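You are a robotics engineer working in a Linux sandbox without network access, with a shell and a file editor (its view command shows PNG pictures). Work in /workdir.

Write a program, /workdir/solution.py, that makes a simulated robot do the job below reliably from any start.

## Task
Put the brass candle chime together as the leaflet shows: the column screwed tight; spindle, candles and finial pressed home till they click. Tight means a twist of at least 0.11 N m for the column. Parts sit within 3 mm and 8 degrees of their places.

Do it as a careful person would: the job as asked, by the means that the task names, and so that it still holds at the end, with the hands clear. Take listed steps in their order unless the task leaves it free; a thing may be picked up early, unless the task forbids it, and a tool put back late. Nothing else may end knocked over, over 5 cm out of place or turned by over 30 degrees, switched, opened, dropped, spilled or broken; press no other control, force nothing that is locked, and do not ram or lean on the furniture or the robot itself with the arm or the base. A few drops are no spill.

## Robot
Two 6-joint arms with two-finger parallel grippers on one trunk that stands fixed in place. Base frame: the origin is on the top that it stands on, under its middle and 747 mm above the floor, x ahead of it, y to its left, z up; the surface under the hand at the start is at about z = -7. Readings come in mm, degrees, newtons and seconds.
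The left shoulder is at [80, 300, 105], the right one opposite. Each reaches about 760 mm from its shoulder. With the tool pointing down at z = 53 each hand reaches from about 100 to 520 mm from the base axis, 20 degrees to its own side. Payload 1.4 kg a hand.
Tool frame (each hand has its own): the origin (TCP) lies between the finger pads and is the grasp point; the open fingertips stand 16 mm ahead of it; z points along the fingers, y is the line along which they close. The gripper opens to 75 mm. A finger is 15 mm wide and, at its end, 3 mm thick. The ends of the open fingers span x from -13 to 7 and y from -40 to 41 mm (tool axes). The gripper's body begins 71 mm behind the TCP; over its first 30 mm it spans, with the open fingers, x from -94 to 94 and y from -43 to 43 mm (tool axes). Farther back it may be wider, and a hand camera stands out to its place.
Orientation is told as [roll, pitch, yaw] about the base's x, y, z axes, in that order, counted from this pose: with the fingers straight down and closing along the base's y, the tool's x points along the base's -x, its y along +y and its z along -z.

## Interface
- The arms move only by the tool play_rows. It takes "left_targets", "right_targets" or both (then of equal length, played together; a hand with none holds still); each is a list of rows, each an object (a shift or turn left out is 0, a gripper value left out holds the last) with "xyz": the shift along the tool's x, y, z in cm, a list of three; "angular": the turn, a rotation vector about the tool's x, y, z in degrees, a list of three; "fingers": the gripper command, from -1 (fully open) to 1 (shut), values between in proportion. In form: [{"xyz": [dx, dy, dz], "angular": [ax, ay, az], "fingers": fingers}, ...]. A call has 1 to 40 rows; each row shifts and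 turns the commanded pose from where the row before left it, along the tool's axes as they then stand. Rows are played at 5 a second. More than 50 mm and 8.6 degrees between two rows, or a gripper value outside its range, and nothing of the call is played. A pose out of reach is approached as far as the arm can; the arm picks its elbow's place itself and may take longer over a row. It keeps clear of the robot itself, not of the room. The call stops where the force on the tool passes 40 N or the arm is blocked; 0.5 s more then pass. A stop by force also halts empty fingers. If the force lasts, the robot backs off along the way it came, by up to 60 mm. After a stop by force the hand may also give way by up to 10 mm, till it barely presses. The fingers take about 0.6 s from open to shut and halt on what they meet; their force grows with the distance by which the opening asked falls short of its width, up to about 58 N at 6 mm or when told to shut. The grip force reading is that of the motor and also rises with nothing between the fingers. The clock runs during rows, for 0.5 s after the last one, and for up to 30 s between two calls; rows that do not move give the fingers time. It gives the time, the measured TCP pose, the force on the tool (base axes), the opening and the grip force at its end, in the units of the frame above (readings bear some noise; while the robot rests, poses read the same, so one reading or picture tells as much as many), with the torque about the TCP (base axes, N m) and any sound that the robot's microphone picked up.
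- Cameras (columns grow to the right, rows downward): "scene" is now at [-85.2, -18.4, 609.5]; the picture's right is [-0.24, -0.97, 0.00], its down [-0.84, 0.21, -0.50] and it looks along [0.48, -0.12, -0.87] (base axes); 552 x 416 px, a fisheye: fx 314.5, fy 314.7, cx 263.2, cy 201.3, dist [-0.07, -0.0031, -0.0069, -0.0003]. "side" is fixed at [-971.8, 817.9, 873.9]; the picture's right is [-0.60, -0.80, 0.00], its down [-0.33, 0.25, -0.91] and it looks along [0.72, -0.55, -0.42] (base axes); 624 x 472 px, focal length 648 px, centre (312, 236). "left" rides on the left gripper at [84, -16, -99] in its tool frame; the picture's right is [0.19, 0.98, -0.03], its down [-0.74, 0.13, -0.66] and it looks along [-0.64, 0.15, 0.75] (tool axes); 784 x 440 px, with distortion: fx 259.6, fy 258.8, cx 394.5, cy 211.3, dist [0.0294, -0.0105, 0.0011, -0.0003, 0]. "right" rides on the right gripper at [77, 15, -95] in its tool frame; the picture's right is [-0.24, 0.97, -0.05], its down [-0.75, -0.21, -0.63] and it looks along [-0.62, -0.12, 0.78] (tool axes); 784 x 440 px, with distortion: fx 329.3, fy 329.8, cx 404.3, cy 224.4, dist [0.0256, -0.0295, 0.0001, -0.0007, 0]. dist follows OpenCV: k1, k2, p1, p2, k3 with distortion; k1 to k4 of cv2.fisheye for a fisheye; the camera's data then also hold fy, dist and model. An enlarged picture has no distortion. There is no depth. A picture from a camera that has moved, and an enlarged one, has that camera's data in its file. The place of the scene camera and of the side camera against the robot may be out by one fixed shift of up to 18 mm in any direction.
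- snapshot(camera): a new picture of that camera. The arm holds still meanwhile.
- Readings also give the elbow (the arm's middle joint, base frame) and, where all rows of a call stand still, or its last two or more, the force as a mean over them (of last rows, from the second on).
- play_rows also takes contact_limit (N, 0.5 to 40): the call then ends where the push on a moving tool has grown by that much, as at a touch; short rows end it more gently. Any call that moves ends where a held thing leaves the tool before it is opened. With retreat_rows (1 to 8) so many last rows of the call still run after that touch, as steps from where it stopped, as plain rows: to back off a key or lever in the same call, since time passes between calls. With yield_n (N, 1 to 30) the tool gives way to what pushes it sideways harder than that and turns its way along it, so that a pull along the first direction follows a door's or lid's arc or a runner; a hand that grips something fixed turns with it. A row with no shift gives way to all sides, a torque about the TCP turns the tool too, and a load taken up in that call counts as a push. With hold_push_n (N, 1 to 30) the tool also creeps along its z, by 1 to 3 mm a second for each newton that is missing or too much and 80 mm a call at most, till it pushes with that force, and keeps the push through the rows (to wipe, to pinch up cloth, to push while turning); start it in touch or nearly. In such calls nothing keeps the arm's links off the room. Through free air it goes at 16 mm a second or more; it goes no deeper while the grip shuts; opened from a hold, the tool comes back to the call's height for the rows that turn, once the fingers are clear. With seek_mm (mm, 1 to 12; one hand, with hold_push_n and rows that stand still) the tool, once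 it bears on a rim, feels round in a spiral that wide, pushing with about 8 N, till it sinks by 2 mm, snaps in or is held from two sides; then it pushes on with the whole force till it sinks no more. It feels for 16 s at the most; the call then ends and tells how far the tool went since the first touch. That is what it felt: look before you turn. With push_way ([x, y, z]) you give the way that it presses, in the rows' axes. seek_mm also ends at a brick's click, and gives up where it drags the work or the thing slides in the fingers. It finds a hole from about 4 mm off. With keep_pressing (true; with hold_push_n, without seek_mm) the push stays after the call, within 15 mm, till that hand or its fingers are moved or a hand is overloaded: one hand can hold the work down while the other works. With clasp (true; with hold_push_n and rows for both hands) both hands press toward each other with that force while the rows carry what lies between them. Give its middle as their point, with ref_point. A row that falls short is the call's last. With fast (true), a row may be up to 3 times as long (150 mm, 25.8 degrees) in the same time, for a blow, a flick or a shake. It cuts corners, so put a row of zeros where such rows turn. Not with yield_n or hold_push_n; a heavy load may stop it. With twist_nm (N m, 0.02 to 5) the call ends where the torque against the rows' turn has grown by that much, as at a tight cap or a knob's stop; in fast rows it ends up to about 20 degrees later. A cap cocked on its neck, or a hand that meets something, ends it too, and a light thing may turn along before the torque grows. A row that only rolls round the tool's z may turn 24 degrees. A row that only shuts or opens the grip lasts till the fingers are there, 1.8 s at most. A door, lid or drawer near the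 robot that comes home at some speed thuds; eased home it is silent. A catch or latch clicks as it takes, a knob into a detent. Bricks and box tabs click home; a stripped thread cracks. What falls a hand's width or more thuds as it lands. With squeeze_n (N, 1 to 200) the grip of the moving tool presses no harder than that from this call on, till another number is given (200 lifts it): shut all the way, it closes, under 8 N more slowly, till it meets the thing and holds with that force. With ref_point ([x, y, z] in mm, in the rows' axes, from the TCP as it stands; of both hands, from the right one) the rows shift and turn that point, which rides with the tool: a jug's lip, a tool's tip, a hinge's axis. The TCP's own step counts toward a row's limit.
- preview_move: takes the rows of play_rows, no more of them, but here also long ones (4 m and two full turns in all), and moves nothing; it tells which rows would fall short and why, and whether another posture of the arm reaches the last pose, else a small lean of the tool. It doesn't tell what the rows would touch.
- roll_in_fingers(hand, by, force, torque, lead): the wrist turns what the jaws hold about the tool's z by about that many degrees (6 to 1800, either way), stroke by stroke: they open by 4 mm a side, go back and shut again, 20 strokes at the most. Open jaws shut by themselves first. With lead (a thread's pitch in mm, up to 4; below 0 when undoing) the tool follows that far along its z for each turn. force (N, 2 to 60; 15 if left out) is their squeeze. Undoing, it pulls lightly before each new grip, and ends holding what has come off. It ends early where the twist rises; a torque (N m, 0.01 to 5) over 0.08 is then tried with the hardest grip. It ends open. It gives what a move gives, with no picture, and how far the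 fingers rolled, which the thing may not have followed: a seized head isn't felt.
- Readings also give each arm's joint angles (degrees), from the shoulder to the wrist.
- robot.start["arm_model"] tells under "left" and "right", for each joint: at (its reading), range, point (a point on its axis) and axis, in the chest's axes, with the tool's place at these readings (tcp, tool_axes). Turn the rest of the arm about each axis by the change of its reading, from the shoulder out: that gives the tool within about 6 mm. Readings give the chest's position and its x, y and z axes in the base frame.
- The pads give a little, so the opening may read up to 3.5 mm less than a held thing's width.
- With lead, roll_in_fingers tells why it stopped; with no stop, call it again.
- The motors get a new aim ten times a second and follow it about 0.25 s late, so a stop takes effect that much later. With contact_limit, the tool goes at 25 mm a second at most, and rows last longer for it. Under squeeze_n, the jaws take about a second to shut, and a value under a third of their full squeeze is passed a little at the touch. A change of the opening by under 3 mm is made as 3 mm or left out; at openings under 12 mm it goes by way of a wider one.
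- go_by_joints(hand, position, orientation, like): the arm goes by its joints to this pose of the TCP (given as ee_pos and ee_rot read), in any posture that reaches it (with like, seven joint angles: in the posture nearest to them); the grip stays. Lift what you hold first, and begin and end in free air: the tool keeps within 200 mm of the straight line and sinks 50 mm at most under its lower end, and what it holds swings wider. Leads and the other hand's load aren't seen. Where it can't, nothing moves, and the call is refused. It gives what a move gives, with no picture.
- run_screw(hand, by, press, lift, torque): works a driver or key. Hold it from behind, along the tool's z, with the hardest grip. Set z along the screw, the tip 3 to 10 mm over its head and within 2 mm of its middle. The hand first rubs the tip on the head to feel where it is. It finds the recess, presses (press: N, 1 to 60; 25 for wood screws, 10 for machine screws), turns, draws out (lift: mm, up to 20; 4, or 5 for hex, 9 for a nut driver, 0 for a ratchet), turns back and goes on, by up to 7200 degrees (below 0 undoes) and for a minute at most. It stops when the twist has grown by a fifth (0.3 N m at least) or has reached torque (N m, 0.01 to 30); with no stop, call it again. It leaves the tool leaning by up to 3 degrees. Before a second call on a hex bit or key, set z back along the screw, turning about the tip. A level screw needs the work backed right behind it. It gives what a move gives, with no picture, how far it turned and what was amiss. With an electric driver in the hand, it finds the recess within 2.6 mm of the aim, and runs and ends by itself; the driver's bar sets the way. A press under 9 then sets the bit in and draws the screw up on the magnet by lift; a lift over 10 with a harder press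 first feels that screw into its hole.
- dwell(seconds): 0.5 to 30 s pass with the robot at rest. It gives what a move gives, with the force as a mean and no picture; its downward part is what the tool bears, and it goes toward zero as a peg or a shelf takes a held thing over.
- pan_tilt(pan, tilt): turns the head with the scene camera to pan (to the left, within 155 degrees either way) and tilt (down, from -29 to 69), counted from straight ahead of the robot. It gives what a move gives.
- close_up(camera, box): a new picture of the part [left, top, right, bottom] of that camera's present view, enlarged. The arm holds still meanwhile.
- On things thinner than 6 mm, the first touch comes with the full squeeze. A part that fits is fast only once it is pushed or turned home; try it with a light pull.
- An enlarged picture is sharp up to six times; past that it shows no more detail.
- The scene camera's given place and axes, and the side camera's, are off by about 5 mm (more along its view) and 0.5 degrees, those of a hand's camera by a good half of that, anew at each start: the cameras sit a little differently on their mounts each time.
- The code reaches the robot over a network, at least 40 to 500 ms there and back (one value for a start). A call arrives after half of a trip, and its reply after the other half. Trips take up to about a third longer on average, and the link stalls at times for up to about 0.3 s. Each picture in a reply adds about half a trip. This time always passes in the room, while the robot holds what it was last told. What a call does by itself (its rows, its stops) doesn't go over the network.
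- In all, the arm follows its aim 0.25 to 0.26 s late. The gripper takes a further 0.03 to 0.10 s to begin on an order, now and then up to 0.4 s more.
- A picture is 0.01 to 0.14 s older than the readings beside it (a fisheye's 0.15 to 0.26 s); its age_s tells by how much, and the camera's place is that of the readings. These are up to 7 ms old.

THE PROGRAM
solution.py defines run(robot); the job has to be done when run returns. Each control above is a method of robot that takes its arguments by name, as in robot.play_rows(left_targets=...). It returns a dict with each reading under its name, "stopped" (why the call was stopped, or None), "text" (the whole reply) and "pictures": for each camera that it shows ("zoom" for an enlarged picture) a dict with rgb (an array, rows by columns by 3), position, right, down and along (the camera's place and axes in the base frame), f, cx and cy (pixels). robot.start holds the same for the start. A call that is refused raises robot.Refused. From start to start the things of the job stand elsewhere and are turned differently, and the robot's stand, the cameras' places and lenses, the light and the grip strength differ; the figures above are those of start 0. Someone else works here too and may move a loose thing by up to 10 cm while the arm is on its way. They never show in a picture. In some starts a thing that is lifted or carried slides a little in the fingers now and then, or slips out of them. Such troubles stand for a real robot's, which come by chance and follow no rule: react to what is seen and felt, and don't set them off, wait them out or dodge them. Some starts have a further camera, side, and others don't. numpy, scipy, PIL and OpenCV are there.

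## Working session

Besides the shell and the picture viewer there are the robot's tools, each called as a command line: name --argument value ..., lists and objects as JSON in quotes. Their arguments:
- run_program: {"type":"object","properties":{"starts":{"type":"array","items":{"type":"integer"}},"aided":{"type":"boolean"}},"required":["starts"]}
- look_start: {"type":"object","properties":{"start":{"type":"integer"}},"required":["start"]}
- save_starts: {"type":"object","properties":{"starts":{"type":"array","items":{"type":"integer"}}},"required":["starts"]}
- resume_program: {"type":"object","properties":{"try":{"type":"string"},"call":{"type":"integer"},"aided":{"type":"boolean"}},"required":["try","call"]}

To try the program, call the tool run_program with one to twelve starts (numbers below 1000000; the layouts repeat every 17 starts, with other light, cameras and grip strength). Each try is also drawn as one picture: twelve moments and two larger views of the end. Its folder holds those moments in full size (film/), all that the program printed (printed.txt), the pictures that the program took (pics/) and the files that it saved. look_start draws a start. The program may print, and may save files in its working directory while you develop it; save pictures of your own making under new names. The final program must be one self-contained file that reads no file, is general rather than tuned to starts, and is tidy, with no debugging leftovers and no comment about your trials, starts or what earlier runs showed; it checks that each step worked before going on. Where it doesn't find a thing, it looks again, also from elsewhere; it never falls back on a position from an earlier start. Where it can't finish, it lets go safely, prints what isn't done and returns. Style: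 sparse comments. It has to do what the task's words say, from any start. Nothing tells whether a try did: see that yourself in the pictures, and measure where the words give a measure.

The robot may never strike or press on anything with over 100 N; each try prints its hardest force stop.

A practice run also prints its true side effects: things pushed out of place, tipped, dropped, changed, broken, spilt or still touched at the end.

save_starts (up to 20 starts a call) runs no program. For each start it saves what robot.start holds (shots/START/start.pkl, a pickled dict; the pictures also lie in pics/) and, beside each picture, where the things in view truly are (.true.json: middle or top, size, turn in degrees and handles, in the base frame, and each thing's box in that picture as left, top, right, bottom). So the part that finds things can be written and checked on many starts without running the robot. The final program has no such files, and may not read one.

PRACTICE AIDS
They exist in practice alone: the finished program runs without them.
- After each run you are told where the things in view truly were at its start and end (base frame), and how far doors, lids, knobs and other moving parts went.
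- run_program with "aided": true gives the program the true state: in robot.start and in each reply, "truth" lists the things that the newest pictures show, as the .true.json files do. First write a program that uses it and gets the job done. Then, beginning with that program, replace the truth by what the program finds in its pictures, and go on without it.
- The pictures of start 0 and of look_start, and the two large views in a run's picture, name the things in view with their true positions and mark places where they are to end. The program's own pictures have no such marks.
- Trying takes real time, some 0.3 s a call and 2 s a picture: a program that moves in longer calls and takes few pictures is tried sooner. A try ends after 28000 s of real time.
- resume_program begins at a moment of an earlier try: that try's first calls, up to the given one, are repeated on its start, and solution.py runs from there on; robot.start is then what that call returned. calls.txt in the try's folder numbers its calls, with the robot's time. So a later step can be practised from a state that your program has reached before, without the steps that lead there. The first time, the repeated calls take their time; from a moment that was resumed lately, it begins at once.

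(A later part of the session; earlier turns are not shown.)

```bash
cd /workdir && cat src/d_view.py src/e_belief.py
```

```text
from c_parts import *  # DEV


# ---------------------------------------------------------------- pictures

WAYS = 8


def ramp(value, low, high):
    return np.clip((value - low) / (high - low), 0, 1)


def camera_pose(picture):
    axes = np.column_stack([picture[key] for key in ('right', 'down', 'along')])
    return pose(Rotation.from_matrix(axes).as_matrix(), picture['position'])


def way_of(normals):
    return np.round(np.arctan2(normals[..., 1], normals[..., 0]) * WAYS / math.pi).astype(int) % WAYS


class Lens:
    """Where directions fall in a camera's plain, distorted picture."""

    def __init__(self, picture):
        self.f = np.array([picture['f'], picture.get('fy', picture['f'])])
        self.centre = np.array([picture['cx'], picture['cy']])
        self.size = np.array(picture['rgb'].shape[1::-1])
        self.fisheye = picture.get('model') == 'fisheye'
        self.k = np.r_[1, list(picture.get('dist', ()))[:4 if self.fisheye else 2]][::-1]

    def pixels(self, points):
        flat = points[..., :2] / np.maximum(points[..., 2:], 1e-3)
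        r = norm(flat, axis=-1, keepdims=True) + 1e-9
        bent = np.arctan(r) if self.fisheye else r
        return self.centre + self.f * flat / r * bent * np.polyval(self.k, np.minimum(bent, 1.4) ** 2)

    def shows(self, points, border=0):
        uv = self.pixels(points)
        return ((uv > border) & (uv < self.size - border)).all(-1) & (points[..., 2] > 20)


class View:
    """An enlarged picture, good for as long as its camera stands still."""

    def __init__(self, camera, rgb, f, centre):
        self.camera, self.rgb, self.f, self.centre = camera, np.ascontiguousarray(rgb), f, np.array(centre)
        self.size = np.array(rgb.shape[1::-1])

    def pixels(self, local):
        return self.centre + self.f * local[..., :2] / np.maximum(local[..., 2:], 1)

    def project(self, points):
        return self.pixels(apply(inv(self.camera.pose()), points))

    def inside(self, uv, border=3):
        return ((uv > border) & (uv < self.size - 1 - border)).all(-1)

    def colour_at(self, colour, points):
        """How much the picture looks like that material at each point; NaN outside it."""
        uv = self.project(points)
        u, v = np.moveaxis(uv.clip(0, self.size - 1).round().astype(int), -1, 0)
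        return np.where(self.inside(uv), self.colours[colour][v, u], np.nan)

    @cached_property
    def smooth(self):
        return cv2.GaussianBlur(self.rgb.astype(np.float32), (0, 0), 0.9)

    @cached_property
    def slopes(self):
        return [cv2.Sobel(self.smooth, -1, *order, scale=1 / 8) for order in ((1, 0), (0, 1))]

    @cached_property
    def grain(self):
        return 0.6 + float(np.percentile(norm(self.slopes[0][::5, ::5], axis=2), 40))

    @cached_property
    def edge_distance(self):
        """For each of WAYS edge directions, every pixel's distance to the nearest such edge."""
        gx, gy = self.slopes
        found = cv2.Canny((8 * gx).astype(np.int16), (8 * gy).astype(np.int16), 10 * self.grain, 20 * self.grain,
                          L2gradient=True)
        v, u = np.nonzero(found)
        a, b = gx[v, u], gy[v, u]
        way = np.arctan2(2 * (a * b).sum(1), (a * a - b * b).sum(1)) * WAYS / (2 * math.pi)
        maps = np.empty((WAYS, *found.shape), np.uint8)
        for k in range(WAYS):
            alike = abs((way - k + WAYS / 2) % WAYS - WAYS / 2) < 0.85
            free = np.ones(found.shape, np.uint8)
            free[v[alike], u[alike]] = 0
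            maps[k] = cv2.convertScaleAbs(cv2.distanceTransform(free, cv2.DIST_L2, 3))
        return maps

    @cached_property
    def colours(self):
        """How much each pixel looks like each material, from 0 to 1."""
        r, g, b = np.moveaxis(np.log(self.smooth + 8), 2, 0)
        yellow, red = g - b, r - g
        return {
            'brass': ramp(yellow, 0.28, 0.5) * ramp(red, 0.75, 0.55),
            'red': ramp(red, 0.5, 0.8) * ramp(yellow, 0.55, 0.35),
            'wood': ramp(yellow, 0.04, 0.12) * ramp(yellow, 0.55, 0.42) * ramp(red, -0.08, 0) * ramp(g, 4.5, 4.8),
            'grey': ramp(abs(r - b), 0.25, 0.12) * ramp(abs(red), 0.3, 0.15) * ramp(g, 4.1, 4.5)}

    def edges_across(self, uv, normals, reach):
        """The strongest edges along each normal: their offsets in pixels and how sure they are."""
        steps = np.arange(-math.ceil(reach) - 1, math.ceil(reach) + 2)
        grid = (uv[:, None] + steps[:, None] * normals[:, None]).astype(np.float32)
        aside = (1.5 * normals[:, None, ::-1] * (1, -1)).astype(np.float32)
        gx, gy = [sum(cv2.remap(g, grid + k * aside, None, cv2.INTER_LINEAR) for k in (-1, 0, 1)) / 3
                  for g in self.slopes]
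        nx, ny = normals.T[:, :, None, None].astype(np.float32)
        across, along = norm(gx * nx + gy * ny, axis=2), norm(gx * ny - gy * nx, axis=2)
        before, here, after = across[:, :-2], across[:, 1:-1], across[:, 2:]
        peak = (here >= before) & (here > after) & (here > 2.5 * along[:, 1:-1])
        strength = np.maximum(here - self.grain, 0) * peak
        offsets = steps[1:-1] + np.clip(0.5 * (after - before) / np.maximum(2 * here - before - after, 1e-6), -1, 1)
        best = np.argsort(-strength, axis=1)[:, :5]
        strength = np.take_along_axis(strength, best, 1)
        return np.take_along_axis(offsets, best, 1), strength / (strength + 3 * self.grain)
from d_view import *  # DEV


# ---------------------------------------------------------------- what is believed about cameras, arms and things

def spread(shift, turn):
    """Standard deviations of a pose, from millimetres and degrees (one value or three each)."""
    return np.r_[np.ones(3) * shift, np.ones(3) * turn * RAD]


def twist_basis(R, p):
    """Maps a shift and a turn about p, in the axes R, to a twist about the base frame's origin."""
    return np.block([[R, np.cross(p, R.T).T], [np.zeros((3, 3)), R]])


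class Belief:
    """One Kalman filter over all estimates, six numbers each."""

    def __init__(self):
        self.estimates, self.cov = [], np.zeros((0, 0))

    def save(self):
        return [e.value for e in self.estimates], self.cov.copy()

    def restore(self, saved, step=None):
        self.cov = saved[1].copy()
        for e, value in zip(self.estimates, saved[0]):
            if step is None or not step[e.at].any():
                e.value = value
            else:
                e.value = nudged(value, step[e.at]) if value.ndim == 2 else value + step[e.at]

    def observe(self, J, misses, sigma):
        gain = np.linalg.solve(J @ self.cov @ J.T + np.eye(len(J)) * np.square(sigma), J @ self.cov).T
        self.cov = self.cov - gain @ J @ self.cov
        self.restore(self.save(), gain @ misses)

    def twist(self, *terms):
        J = np.zeros((6, len(self.cov)))
        for estimate, columns in terms:
            J[:, estimate.at] = columns
        return J


class Estimate:
    def __init__(self, belief, value, sigma):
        self.belief, self.at = belief, slice(len(belief.cov), len(belief.cov) + 6)
        belief.estimates.append(self)
        belief.cov = np.pad(belief.cov, (0, 6))
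        self.reset(value, sigma)

    def reset(self, value, sigma):
        self.value = value
        self.loosen(sigma, keep=0)

    def loosen(self, sigma, keep=1):
        cov, keep = self.belief.cov, np.ones(6) * keep
        cov[self.at] *= keep[:, None]
        cov[:, self.at] *= keep
        cov[self.at, self.at] += np.diag(np.square(sigma))


class Placed:
    """A pose that is estimated, either in the base frame or in the tool frame of its carrier."""

    def __init__(self, belief, T, sigma, carrier=None, pivot=(0, 0, 0)):
        self.belief, self.estimate = belief, Estimate(belief, T, sigma)
        self.carrier, self.pivot = carrier, np.array(pivot, float)

    def put(self, T, sigma, carrier=None, pivot=None):
        self.carrier = carrier
        self.pivot = self.pivot if pivot is None else np.array(pivot, float)
        T = T @ pose(p=self.pivot)
        self.estimate.reset(inv(carrier.pose()) @ T if carrier else T, sigma)

    def local(self):
        return self.estimate.value @ pose(p=-self.pivot)

    def pose(self):
        return self.carrier.pose() @ self.local() if self.carrier else self.local()

    def twist(self):
        if not self.carrier:
            return self.belief.twist((self.estimate, twist_basis(np.eye(3), self.estimate.value[:3, 3])))
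        tool = self.carrier.pose()
        own = twist_basis(tool[:3, :3], apply(tool, self.estimate.value[:3, 3]))
        return self.carrier.twist() + self.belief.twist((self.estimate, own))


class Camera(Placed):
    def __init__(self, belief, name, picture, T, sigma, carrier=None):
        super().__init__(belief, T, sigma, carrier)
        self.name, self.lens = name, Lens(picture)


class Body(Placed):
    def __init__(self, belief, kind):
        super().__init__(belief, np.eye(4), spread(1, 1), pivot=kind.shape.middle)
        self.kind, self.shape, self.found = kind, kind.shape, False
        self.riders, self.seat, self.secure = [], None, False

    @property
    def fitted(self):
        return isinstance(self.carrier, Body)

    @property
    def known(self):
        return self.carrier.found if self.fitted else self.found

    def freedom(self, shift):
        """Standard deviations for a slip of about that many millimetres; what is flat stays flat."""
        sigma = spread(shift, shift / self.shape.radius / RAD)
        return sigma * (1, 1, 0, 0, 0, 1) if self.kind.flat else sigma

    def point(self, height):
        return apply(self.pose(), height * UP)

    def middle(self):
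        return apply(self.pose(), self.shape.middle)

    def axis(self):
        return self.pose()[:3, 2]

    def skin(self):
        return apply(self.pose(), self.shape.skin)


def unhidden(points, eye, solids):
    seen = np.ones(len(points), bool)
    for shape, T in solids:
        back = inv(T)
        seen[seen] = ~shape.hides(apply(back, points[seen]), apply(back, eye))
    return seen


class Trace:
    """The outline of one body, as one view would show it at the pose T."""

    def __init__(self, view, body, T, solids, most=260):
        self.view, self.body, self.support = view, body, 0.0
        eye = view.camera.pose()[:3, 3]
        points, tangents, normals, rim = body.shape.outline(apply(inv(T), eye))
        keep = np.flatnonzero(view.inside(view.project(apply(T, points))))
        self.share = len(keep) / max(len(points), 1)
        if len(keep) > most:
            keep = keep[np.random.default_rng(0).permutation(len(keep))[:most]]
        solids = [*solids, *((rider.shape, T @ rider.local()) for rider in body.riders)]
        seen = unhidden(apply(T, points[keep] + 0.3 * normals[keep]), eye, solids)
        self.share *= seen.mean() if len(keep) else 0
        keep = keep[seen]
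        self.points, self.tangents, self.normals, self.rim = points[keep], tangents[keep], normals[keep], rim[keep]
        self.scale = view.f / max(apply(inv(view.camera.pose()) @ T, body.shape.middle)[2], 40)

    def __len__(self):
        return len(self.points)

    def pixels(self, T):
        M = inv(self.view.camera.pose()) @ T
        uv = self.view.pixels(apply(M, self.points))
        along = unit(self.view.pixels(apply(M, self.points + 0.1 * self.tangents)) - uv)
        return uv, along[:, ::-1] * (1, -1)

    def likeness(self, T):
        """How well the picture has the body's colour within the outline and lacks it outside."""
        middle = self.body.shape.middle
        rings = [middle + size * (self.points - middle) for size in (0.65, 1.8)]
        inner, outer = np.nan_to_num(self.view.colour_at(self.body.kind.colour, apply(T, rings))).mean(1)
        return inner * (1 - 0.9 * outer)

    def aim_at(self, T):
        self.anchors, self.across = self.pixels(T)
        self.offsets, self.sure = np.zeros((len(self), 1)), np.ones((len(self), 1))

    def seek_edges(self, reach):
        self.anchors, self.across = self.pixels(self.body.pose())
        self.offsets, self.sure = self.view.edges_across(self.anchors, self.across, reach)

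    def equations(self, blur, gate):
        """Normal equations for the body's twist against the camera's."""
        camera = self.view.camera.pose()
        world = apply(self.body.pose(), self.points)
        local = apply(inv(camera), world)
        misses = self.offsets - ((self.view.pixels(local) - self.anchors) * self.across).sum(1)[:, None]
        weights = self.sure * np.exp(-0.5 * (misses / (gate * (1 + 0.05 * self.scale))) ** 2)
        total = weights.sum(1) + 1e-9
        self.hits = ((abs(misses) < 1 + 0.08 * self.scale) & (self.sure > 0.1)).any(1)
        self.support = np.average(self.hits, weights=0.4 + 0.6 * self.rim)
        depth = np.maximum(local[:, 2:], 1)
        slope = np.column_stack([self.across, -(self.across * local[:, :2] / depth).sum(1)]) * self.view.f / depth
        slope = slope @ camera[:3, :3].T
        rows = np.hstack([slope, np.cross(world, slope)])
        # Neighbouring edge points err together, so a whole outline counts as 25 points at most.
        weight = total / (total + 0.15) / max(len(self) / 25, 3) / (blur ** 2 + (0.06 * self.scale) ** 2)
        return rows.T @ (rows * weight[:, None]), rows.T @ (weight * (weights * misses).sum(1) / total)


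def fit(belief, traces, guesses=None, reach=6):
    """Updates the belief so that the traces lie on edges; guesses tell where to begin."""
    saved, step = belief.save(), np.zeros(len(belief.cov))

    def improve(blur, gate):
        J = np.vstack([t.body.twist() - t.view.camera.twist() for t in traces])
        parts = [t.equations(blur, gate) for t in traces]
        H, b = block_diag(*[p[0] for p in parts]), np.concatenate([p[1] for p in parts])
        PJ = saved[1] @ J.T
        gain = np.linalg.solve((np.eye(len(J)) + H @ J @ PJ).T, PJ.T).T
        step[:] = gain @ (b + H @ (J @ step))
        belief.restore(saved, step)
        return gain, H @ PJ.T

    if guesses:
        for t in traces:
            t.aim_at(guesses.get(t.body, t.body.pose()))
            t.sure *= t.body in guesses
        for _ in range(3):
            improve(1, 1e4)
    for gates in ((reach / 2, reach / 3, reach / 4), (1.5, 1.2, 0.9), (0.7, 0.7)):
        for t in traces:
            t.seek_edges(2.5 * gates[0] * (1 + 0.05 * t.scale) + 1)
        for gate in gates:
            gain, rest = improve(0.6 * gate, gate)
    cov = saved[1] - gain @ rest
    belief.cov = (cov + cov.T) / 2


def edge_score(traces, poses, tolerance):
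    """For each pose, the share of outline points that lie within about tolerance mm of a like edge."""
    total, count = 0, 0
    for t in traces:
        every = len(t) // 110 + 1
        M = (inv(t.view.camera.pose()) @ poses)[:, :3].astype(np.float32)
        x, y, z = np.moveaxis(M[:, :, :3] @ t.points[::every].T.astype(np.float32) + M[:, :, 3:], 1, 0)
        z = np.float32(t.view.f) / np.maximum(z, 1)
        u = (x * z + np.float32(t.view.centre[0] + 0.5)).astype(int).clip(0, t.view.size[0] - 1)
        v = (y * z + np.float32(t.view.centre[1] + 0.5)).astype(int).clip(0, t.view.size[1] - 1)
        distance = t.view.edge_distance[way_of(t.pixels(poses[0])[1][::every]), v, u]
        total = total + np.maximum(1 - distance / (1.5 + tolerance * t.scale), 0).sum(1)
        count += distance.shape[1]
    return total / count


def search(traces, T, cov, rng, count=1200):
    """The pose near T that best suits the edges; cov spreads the middle's shift and turn, in base axes."""
    shape = traces[0].body.shape
    middle, root = apply(T, shape.middle), np.linalg.cholesky(cov + 1e-9 * np.eye(6))
    wide = math.sqrt(np.trace(cov[:3, :3]) / 3 + np.trace(cov[3:, 3:]) * shape.radius ** 2 / 12)
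    steps = np.zeros((1, 6))
    for shrink, keep in ((1.2, 60), (0.45, 30), (0.2, 12), (0.1, 5), (0.04, 1)):
        fresh = steps[rng.integers(len(steps), size=count)] + shrink * rng.normal(size=(count, 6)) @ root.T
        steps = np.vstack([steps, fresh])
        turns = Rotation.from_rotvec(steps[:, 3:]).as_matrix()
        poses = np.tile(T, (len(steps), 1, 1))
        poses[:, :3, :3] = turns @ T[:3, :3]
        poses[:, :3, 3] = middle + steps[:, :3] + turns @ (T[:3, 3] - middle)
        score = edge_score(traces, poses, 0.7 * shrink * wide) - 0.002 * (np.linalg.solve(root, steps.T) ** 2).sum(0)
        best = np.argsort(-score)[:keep]
        steps, count = steps[best], max(count * 2 // 3, 200)
    return poses[best[0]], score[best[0]]
```

```bash
cd /workdir && cat src/f_arm.py src/g_space.py src/h_find.py
```

```text
from e_belief import *  # DEV
import dev  # DEV


# ---------------------------------------------------------------- the arms

HOME = np.array([0, -20, 0, 72, 0, 0.0])


class Setback(Exception):
    """A step went wrong and may be tried again."""


def chain(root, q):
    """The frames of the six links and of the tool, for one posture or many."""
    frames, q = [root], np.asarray(q)
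    for k, (shift, axis) in enumerate(JOINTS):
        step = spin(axis, q[..., k])
        step[..., :3, 3] = shift
        frames.append(frames[-1] @ step)
    return frames[1:] + [frames[-1] @ FLANGE]


def posture(root, T):
    """The elbow-up joint angles for one tool pose or many; NaN where out of reach."""
    W = inv(root) @ T @ inv(FLANGE)
    swivel = np.arctan2(W[..., 1, 3], W[..., 0, 3])
    W = spin(2, -swivel / RAD) @ W
    pitch = np.arctan2(-W[..., 0, 0], -W[..., 2, 0]) + math.pi / 2
    side, roll = np.arcsin(np.clip(W[..., 1, 0], -1, 1)), np.arctan2(-W[..., 1, 2], W[..., 1, 1])
    upper, fore, wrist = JOINTS[2][0][2], norm(JOINTS[3][0]), JOINTS[4][0][0]
    out, up = W[..., 0, 3] - JOINTS[1][0][0] - wrist * np.cos(pitch), W[..., 2, 3] + wrist * np.sin(pitch)
    cos = (out ** 2 + up ** 2 - upper ** 2 - fore ** 2) / (2 * upper * fore)
    bend = np.arccos(np.where(abs(cos) < 1, cos, np.nan))
    shoulder = np.arctan2(out, up) - np.arctan2(fore * np.sin(bend), upper + fore * cos)
    elbow = bend - math.atan2(JOINTS[3][0][0], JOINTS[3][0][2])
    return np.stack([swivel, shoulder, elbow, pitch - shoulder - elbow, side, roll], -1) / RAD


def joint_twists(frames):
    """The twist that one radian of each joint gives, as columns."""
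    axes = np.array([T[:3, axis] for T, (_, axis) in zip(frames, JOINTS)])
    return np.hstack([np.cross([T[:3, 3] for T in frames[:6]], axes), axes]).T


def gravity_torques(q):
    frames = chain(np.eye(4), q)
    weights = -9.81 * MASSES[:, None] * UP
    loads = np.hstack([weights, np.cross([apply(T, c) for T, c in zip(frames, MASS_CENTRES)], weights)])
    return (np.cumsum(loads[::-1], axis=0)[::-1] * joint_twists(frames).T).sum(1) / 1000


def torques_from(q, lift, point):
    """The joint torques from an upward force at a point of the tool frame."""
    frames = chain(np.eye(4), q)
    point = frames[-1][..., :3, :] @ (*point, 1)
    levers = [np.cross(T[..., :3, axis], point - T[..., :3, 3])[..., 2] for T, (_, axis) in zip(frames, JOINTS)]
    return lift * np.stack(levers, -1) / 1000


class Arm:
    """One arm: its readings, the errors that lie between them and its true pose, and its moves."""
    USED = [0, 1, 3, 4, 5, 6]
    PLAY = np.array([0.2, 0.2, 0.25, 0.3, 0.25, 0.2])
    SHIVER = np.linspace(1, 0, 11) * (-1) ** np.arange(11)
    LASH = np.array([0, 0.25, 0.1, 0.1, 0.08, 0])

    def __init__(self, link, belief, side):
        self.link, self.belief, self.side = link, belief, side
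        start, model = link.reading, link.reading['arm_model'][side]
        self.inward = 1 if side == 'right' else -1
        signs, zeros = np.array([self.inward, 1, 1, 1, -self.inward, self.inward]), np.array([0, 0, 90, 0, 90, 0])
        self.low, self.high = np.sort((np.array(model['range'])[self.USED].T - zeros) * signs, axis=0)
        self.low[2] = max(self.low[2], -62)
        chest = np.round(start['chest position'])
        self.mount = pose(p=chest + [*model['point'][0][:2], model['point'][1][2]])
        self.root = Estimate(belief, self.mount @ spin(1, -1.1), spread((15, 8, 6), (0.3, 0.5, 1)))
        self.bias = Estimate(belief, np.zeros(6), [0.1, 0.5, 0.4, 3.5, 3, 3])
        self.flex = Estimate(belief, np.array([0, 0.03, 0.05, 0.28, 0.45, 0.28]), [0.01, 0.01, 0.01, 0.05, 0.1, 0.1])
        self.play = Estimate(belief, np.zeros(6), self.PLAY)
        self.q, self.held, self.cached, self.calibrated = None, None, None, False
        self.trim, self.refused = np.zeros(6), []
        self.parked = HOME + (-80 * self.inward, 10, 0, 0, 0, 0)
        self.read()
        self.aim = self.reported
        picture = start['pictures'][side]
        eye = self.given_eye = inv(pose(frame(*model['tool_axes'][::-2]), chest + model['tcp'])) @ camera_pose(picture)
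        self.camera = Camera(belief, side, picture, eye, spread(3, 0.4), self)
        behind = apply(eye, (0, 0, -16))
        self.palm = Shape(blocks=[PALM_BLOCK, apply(eye, box((-13, 13), (-13, 13), (-29, -3))),
                                  drum((-30, 0, -122), behind, 6)])
        self.links = [Shape(blocks=blocks) for blocks in LINK_BLOCKS]
        self.fingers = [Shape(blocks=[b * (1, way, 1) for b in FINGER_BLOCKS]) for way in (1, -1)]
        self.jaws = Body(belief, OPEN_JAWS)
        self.jaws.put(self.pose(), spread((0.7, 0.1, 0.7), 0.1), self)
        # The errors largely cancel in the position at which the hand starts.
        J = np.linalg.solve(twist_basis(np.eye(3), self.reported[:3, 3]), self.twist())
        belief.observe(J[:3], offset(self.reported, self.pose())[:3], 2)

    def read(self):
        reading = self.link.reading
        turn = Rotation.from_euler('xyz', reading[self.side + '_ee_rot'], degrees=True).as_matrix()
        self.opening = reading[self.side + '_grip_width']
        self.force, self.moment = (np.array(reading[self.side + name]) for name in ('_contact_force', '_moment'))
        self.stands_at(pose(turn * (-1, 1, -1), reading[self.side + '_ee_pos']))

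    def stands_at(self, reported):
        before, q = self.q, posture(self.mount, reported)
        self.q, self.reported, self.torques, self.cached = q, reported, gravity_torques(q) + self.burden(q), None
        if before is not None:
            self.shake(abs(q - before).max() / 50 + np.eye(6)[0] * min(abs(q - before)[0], 0.5))

    def shake(self, amount):
        """Lets the estimate of the play in the gears fade. Cramped postures are modelled less well."""
        keep, cramped = np.exp(-np.asarray(amount)), 1 - self.state()[3]
        self.play.value = self.play.value * keep
        self.play.loosen(self.PLAY * (1 + 5 * cramped) * np.sqrt(1 - keep ** 2), keep)

    def burden(self, q, push=0):
        """The joint torques from the load's weight, less the force with which it is pushed down."""
        if not self.held:
            return np.zeros(6)
        return torques_from(q, push - self.held.kind.weight, apply(self.held.local(), self.held.shape.middle))

    def error(self, torques):
        return self.bias.value + self.flex.value * torques + self.LASH * np.tanh(torques / 0.03) + self.play.value

    def rerooted(self, q, root):
        """The posture that puts the tool where q would from that root, as far as a few degrees allow."""
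        change = np.nan_to_num(self.solve(chain(root, q)[-1]) - q)
        share = 7.6 / np.maximum(abs(change).max(-1, keepdims=True), 7.6)
        return q + share * change, share

    def state(self):
        values = [e.value for e in (self.root, self.bias, self.flex, self.play)]
        if self.cached is None or any(a is not b for a, b in zip(values, self.cached[0])):
            q, share = self.rerooted(self.q, self.root.value)
            q = q + self.error(self.torques)
            frames = chain(self.mount, q)
            self.cached = values, q, frames, joint_twists(frames) * RAD, share
        return self.cached[1:]

    def angles(self):
        return self.state()[0]

    def frames(self):
        return self.state()[1]

    def pose(self):
        return self.frames()[-1]

    def twist(self):
        joints = self.state()[2]
        return self.belief.twist((self.root, twist_basis(np.eye(3), self.root.value[:3, 3])),
                                 (self.bias, joints), (self.play, joints), (self.flex, joints * self.torques))

    def tool_at(self, q):
        return chain(self.mount, q)[-1]

    def solve(self, T):
        return posture(self.mount, T)

    def slack(self, q):
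        """Degrees left to the nearest joint limit, true or read; below 0 for what can't be reached."""
        error = self.angles() - self.q
        left = np.minimum(q - self.low - np.maximum(error, 0), self.high + np.minimum(error, 0) - q)
        return np.nan_to_num(left.min(-1), nan=-99)

    def awkward(self, q):
        """A cost for postures that are cramped, stretched, near a limit or like one that fell short."""
        wrist = norm(chain(self.mount, q)[4][..., :2, 3] - self.mount[:2, 3], axis=-1)
        return (3 * ramp(wrist, 190, 60) + 2 * ramp(q[..., 2], -25, -62) + ramp(self.slack(q), 8, 1)
                + 2 * ramp(abs(q[..., 4]), 55, 90) + sum(8 * ramp(norm(q - bad, axis=-1), 25, 0) for bad in self.refused))

    def solids(self, frames=None, opening=None):
        frames = frames or self.frames()
        half = (self.opening if opening is None else opening) / 2
        fingers = [(shape, frames[-1] @ pose(p=way * half * Y)) for shape, way in zip(self.fingers, (1, -1))]
        return [*zip(self.links, frames), (self.palm, frames[-1]), *fingers]

    def command_for(self, q, push):
        """The pose to command so that the arm truly stands at q and pushes down with that force."""
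        back, burden = self.mount @ inv(self.root.value) @ self.mount, self.burden(q, push)
        return self.tool_at(self.rerooted(q - self.error(gravity_torques(q) + burden), back)[0] - burden / STIFFNESS)

    def rows_through(self, postures, push=0):
        """Rows that lead the commanded pose through these true postures."""
        rows = []
        for q, force in zip(postures, np.ones(len(postures)) * push):
            gap = offset(self.command_for(q, force), self.aim)
            pieces = int(max(norm(gap[:3]) / 48, norm(gap[3:]) / RAD / 8.3)) + 1
            for T in [nudged(self.aim, gap * (k + 1) / pieces) for k in range(pieces)]:
                step, self.aim = inv(self.aim) @ T, pose(Rotation.from_matrix(T[:3, :3]).as_matrix(), T[:3, 3])
                rows.append({'xyz': (step[:3, 3] / 10).tolist(), 'angular': (rotvec(step[:3, :3]) / RAD).tolist()})
        return rows

    def play_rows(self, rows, **options):
        for k in range(0, len(rows), 40):
            reply = self.link.call('play_rows', **{self.side + '_targets': rows[k:k + 40]}, **options)
            if reply['stopped']:
                self.aim = self.reported
                break
            if 'out of reach' in reply['text']:
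                self.refused.append(self.angles())
                raise Setback(f'the {self.side} arm fell short')
        return reply

    def follow(self, postures, push=0, **options):
        if np.isnan(postures).any():
            raise Setback(f'the {self.side} arm cannot reach there')
        reply = self.play_rows(self.rows_through(postures, push), **options)
        if reply['stopped']:
            raise Setback(f'the {self.side} arm was stopped: {reply["stopped"]}')
        return reply

    def glide(self, T, step=10, **options):
        """Leads the tool straight to T."""
        return self.follow(self.solve(np.array([*line(self.pose(), T, step), T])) + self.trim, **options)

    def ease(self, T, within):
        """Glides to T, and on by as much as friction holds the tool back."""
        for _ in range(3):
            self.glide(T, 6)
            if norm(offset(self.pose(), T)[:3]) < within:
                break
            self.trim = np.clip(self.trim + 0.8 * (self.solve(T) - self.angles()), -3, 3)

    def settle(self, T, within, tries=5):
        """Brings the tool to T; a fading shiver frees the joints from their friction."""
        goal = self.solve(T)
        for gain in [1, 0.7, 0.5, 0.4, 0.3, 0.3, 0.3][:tries]:
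            way = self.solve(line(self.pose(), T, 10))
            self.follow(np.vstack([way, goal + np.outer(self.SHIVER, (1, 1, -1, 1, 1, 1))]) + self.trim)
            self.trim = np.clip(self.trim + gain * (goal - self.angles()), -4, 4)
            dev.log('   settle', offset(self.pose(), T)[:3], self.trim)  # DEV
            if norm(offset(self.pose(), T)[:3] * (1, 1, 0.4)) < within:
                break

    def open_to(self, opening, **options):
        rows = [{'fingers': float(np.clip(1 - 2 * opening / FULL_OPENING, -1, 1))}, {'xyz': [0, 0, 0]}]
        return self.play_rows(rows, **options)


class Link:
    """Passes calls on to the robot and keeps its newest readings."""

    def __init__(self, robot):
        self.robot, self.reading, self.arms, self.clicks = robot, robot.start, [], 0

    def call(self, name, **arguments):
        try:
            reply = getattr(self.robot, name)(**arguments)
        except self.robot.Refused as refusal:
            raise Setback(f'{name} was refused: {refusal}') from None
        self.clicks += any(sound in str(reply.get('heard')) for sound in ('snap', 'click'))
        if 'left_ee_pos' in reply:
            self.reading = reply
            for arm in self.arms:
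                arm.read()
        return reply

    def enlarge(self, camera, corners):
        picture = self.call('close_up', camera=camera.name, box=[float(c) for c in corners])['pictures']['zoom']
        if camera.carrier:
            camera.carrier.stands_at(camera_pose(picture) @ inv(camera.carrier.given_eye))
        return View(camera, picture['rgb'], picture['f'], (picture['cx'] - 0.5, picture['cy'] - 0.5))

    def view(self, camera, points, margin):
        """A picture of these points and margin mm around them; None if they are out of the camera's sight."""
        local = apply(inv(camera.pose()), points)
        local = local[camera.lens.shows(local)]
        if len(local) < 0.2 * len(points):
            return None
        uv = camera.lens.pixels(np.vstack([local + margin * d for d in (X, -X, Y, -Y)]))
        middle, half = (uv.max(0) + uv.min(0)) / 2, np.maximum(np.ptp(uv, axis=0) / 2, camera.lens.size / 16)
        return self.enlarge(camera, np.clip([middle - half, middle + half], 0, camera.lens.size - 1).ravel())
from f_arm import *  # DEV


# ---------------------------------------------------------------- keeping clear

LEVERS = np.array([7, 6.5, 5.5, 4, 3, 2.4])     # mm that the hand's parts go for a degree of each joint
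FAR, TIGHT, NIMBLE = 30, 5, 3


def travel(a, b):
    return norm((b - a) * LEVERS, axis=-1)


class Space:
    """What one arm has to keep clear of. It may touch the target with its fingers, and mates with its load."""

    def __init__(self, cell, arm, target=None, mates=(), alone=False, beside=()):
        self.cell, self.arm, self.opening = cell, arm, arm.opening
        self.load = arm.held and apply(arm.held.local(), arm.held.shape.skin)
        self.target = target and target.skin()
        other = cell.other(arm)
        solids = sum((other.solids(chain(other.mount, q)) for q in beside), other.solids()[:1 if alone else None])
        clouds = [(apply(T, shape.skin), 22, None) for shape, T in solids]
        clouds += [(FIXED.skin, 4, None), (GUARDED.skin, 2, None), (cell.clutter, 0, None)]
        clouds += [(b.skin(), 8 * (b.kind is LEAFLET), b) for b in cell.bodies
                   if b.known and b not in (target, arm.held)]
        self.points = np.vstack([c[0] for c in clouds])
        self.margins = np.concatenate([np.full(len(c[0]), c[1]) for c in clouds])
        self.foreign = np.concatenate([np.full(len(c[0]), c[2] not in mates) for c in clouds])
        self.columns = np.ascontiguousarray(self.points.T)

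    @cached_property
    def tree(self):
        return cKDTree(self.points[self.foreign])

    def load_clearance(self, points):
        distance, index = self.tree.query(points, distance_upper_bound=2 * FAR)
        near = np.isfinite(distance)
        return (distance[near] - self.margins[self.foreign][index[near]]).min(initial=FAR)

    def clearance(self, q, nimble=1):
        """The least room round the arm in mm, up to FAR; that round fingers and load counts nimble times."""
        if self.arm.slack(q) < 0.5:
            return -FAR
        frames = chain(self.arm.mount, q)
        solids = self.arm.solids(frames, self.opening)
        corners = [apply(T, shape.corners) for shape, T in solids]
        rooms = np.full(len(solids) + 1, float(FAR))
        for k, ((shape, T), points) in list(enumerate(zip(solids, corners)))[1:]:
            low, high = points.min(0)[:, None] - FAR, points.max(0)[:, None] + FAR
            near = ((self.columns > low) & (self.columns < high)).all(0)
            if near.any():
                rooms[k] = (shape.distance(apply(inv(T), self.points[near])) - self.margins[near]).min()
            if low[2] < FAR:
                rooms[k] = min(rooms[k], (points[:, 2] - self.cell.floor(points)).min())
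            if self.target is not None and k >= len(solids) - 3:
                rooms[k] = min(rooms[k], shape.distance(apply(inv(T), self.target)).min() + 2)
        hand = np.vstack(corners[-3:])
        if self.load is not None:
            load = apply(frames[-1], self.load)
            rooms[-1] = min(self.load_clearance(load), (load[:, 2] - self.cell.floor(load)).min() + 3 * (nimble - 1))
            hand = np.vstack([hand, load[::4]])
        rooms[-3:] *= nimble
        return min(FAR, *rooms, *(shape.distance(apply(inv(T), hand)).min() - 6 for shape, T in solids[:3]))

    def cheapest(self, paths, extra=0, bound=math.inf):
        """The cost and index of the best of these short paths of tool poses; no index if none is under the bound."""
        q, best = self.arm.solve(paths), None
        costs = np.where(self.arm.slack(q).min(1) > 2, self.arm.awkward(q).max(1) + extra, math.inf)
        for k in np.argsort(costs):
            cost = costs[k]
            for angles in q[k]:
                if cost < bound:
                    room = self.clearance(angles, NIMBLE)
                    cost = max(cost, costs[k] + 30 / room - 30 / FAR) if room > TIGHT else math.inf
            if cost < bound:
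                bound, best = cost, k
        return bound, best

    def above(self, q):
        """Postures with the tool higher up, leaning outward where it has to."""
        T = self.arm.tool_at(q)
        sideways = np.cross(heading(q[0]), UP)
        for rise, back in ((35, 0), (80, 0), (140, 0), (200, 30), (60, 60)):
            shift = rise * UP - back * heading(q[0])
            tries = self.arm.solve(np.array([nudged(T, np.r_[shift, sideways * a * RAD]) for a in range(0, 60, 8)]))
            yield from tries[self.arm.slack(tries) > 3][:1]

    def route(self, start, goal):
        """Postures that lead from start to goal by clear, straight steps of the joints; None if there are none."""
        ends = [(q, min((room := self.clearance(q)) - 1.5, 0.7 * room)) for q in (start, goal)]

        def free(q):
            return self.clearance(q) > min(14, *(room + 0.06 * max(travel(q, end) - 40, 0) for end, room in ends))

        def open_between(a, b):
            steps = np.linspace(a, b, int(travel(a, b) / 16) + 3)[1:-1]
            return all(map(free, steps[len(steps) // 2::4])) and all(map(free, steps))

        if open_between(start, goal):
            return [start, goal]
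        seeds = [*self.above(start), *self.above(goal)]
        seeds += [HOME + q * (1, 0, 0, 0, keep, 1) for q in np.linspace(start, goal, 3) for keep in (0, 1)]
        nodes, checked = [start, goal, *filter(free, seeds)], {}
        for scatter in (8, 15, 25, 35):
            cost = travel(np.array(nodes)[:, None], np.array(nodes)) + 20
            for _ in range(60):
                for (i, j), passable in checked.items():
                    cost[i, j] = cost[j, i] = cost[i, j] * passable
                came, way = dijkstra(cost, indices=1, return_predecessors=True)[1], [0]
                while came[way[-1]] >= 0:
                    way.append(came[way[-1]])
                if len(way) == 1:
                    break
                for i, j in map(sorted, zip(way, way[1:])):
                    if (i, j) not in checked:
                        checked[i, j] = open_between(nodes[i], nodes[j])
                    if not checked[i, j]:
                        break
                else:
                    return [nodes[i] for i in way]
            nodes += filter(free, [q + self.cell.rng.normal(0, scatter, 6) for q in seeds + 4 * [start, goal]])
        return None


def paced(way, stride=42):
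    """Postures along a route, one for each row, easing in and out."""
    marks = np.r_[0, np.cumsum([max(travel(a, b), 5.2 * abs(b - a).max()) + 1e-6 for a, b in zip(way, way[1:])])]
    count = int(marks[-1] / stride) + 4
    speed = np.minimum(np.minimum(np.arange(count), np.arange(count)[::-1]) + 0.6, 3.2)
    places = np.cumsum(speed) / speed.sum() * marks[-1]
    return np.column_stack([np.interp(places, marks, joint) for joint in np.transpose(way)])
from g_space import *  # DEV
import dev  # DEV


# ---------------------------------------------------------------- finding things anywhere in a picture

def table_grid(step, z):
    return np.stack(np.meshgrid(np.arange(-90, 760, step), np.arange(-760, 760, step), [z]), -1)[:, :, 0]


def seed_places(view, kind, height, step, covered):
    """Places at that height round which the picture has more of the kind's colour than near by."""
    grid = table_grid(step, height)
    colour = view.colour_at(kind.colour, grid)
    likely = colour > 0
    colour[likely] *= ~covered(grid[likely])
    width = round(np.median(np.ptp(kind.shape.cage, axis=0)) * 0.8 / step) | 1
    amount = ndimage.uniform_filter(np.nan_to_num(colour), width)
    return grid[amount > np.maximum(0.2, 0.6 * ndimage.maximum_filter(amount, width))]


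def likely_poses(view, body, table, solids, tilts, covered, rng):
    """The most likely distinct poses of the body in this view, best first."""
    kind, shape, rough = body.kind, body.shape, []
    step = max(3, shape.radius / 20)
    for tilt in tilts:
        attitudes, odds = kind.attitudes(tilt), 1 if tilt == kind.rests[0] else 0.82
        height = shape.middle[2] if kind.flat else BOARD_Z / 2 - apply(attitudes[0], shape.skin)[:, 2].min()
        seeds = seed_places(view, kind, table + height, step, covered)
        patches = np.floor(seeds[:, :2] / (70 + shape.radius)) @ (1, 100)
        for patch in np.unique(patches):
            places = seeds[patches == patch]
            for attitude in attitudes:
                poses = np.tile(attitude, (len(places) + 1, 1, 1))
                poses[:, :3, 3] += [places.mean(0), *places]
                trace = Trace(view, body, poses[0], (), 100)
                if trace.share > 0.3:
                    scores = edge_score([trace], poses, 1.5 * step)
                    T = poses[scores.argmax()]
                    rough.append((scores.max() * (0.4 + trace.likeness(T)) * (1 + trace.share) * odds, odds, T))
    tried, found = [], []
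    for _, odds, T in sorted(rough, key=lambda entry: -entry[0]):
        mark = np.r_[apply(T, shape.middle) / (0.4 * shape.radius), T[:3, 2] * 2, T[:3, 0] * 3 * bool(kind.period)]
        if len(tried) < 10 and all(norm(mark - other) > 1 for other in tried):
            tried.append(mark)
            doubt = np.diag(spread((step, step, 3), (kind.lean(T) + 0.5, kind.lean(T) + 0.5, 200 / shape.radius)) ** 2)
            for scale in (1, 0.15):
                trace = Trace(view, body, T, solids)
                if len(trace) < 20 or trace.share < 0.3:
                    break
                T, score = search([trace], T, scale * doubt, rng, 700)
            else:
                found.append((odds * score * min(0.45 + trace.likeness(T), 1) * min(0.4 + trace.share, 1), T))
    return sorted(found, key=lambda pair: -pair[0])
```

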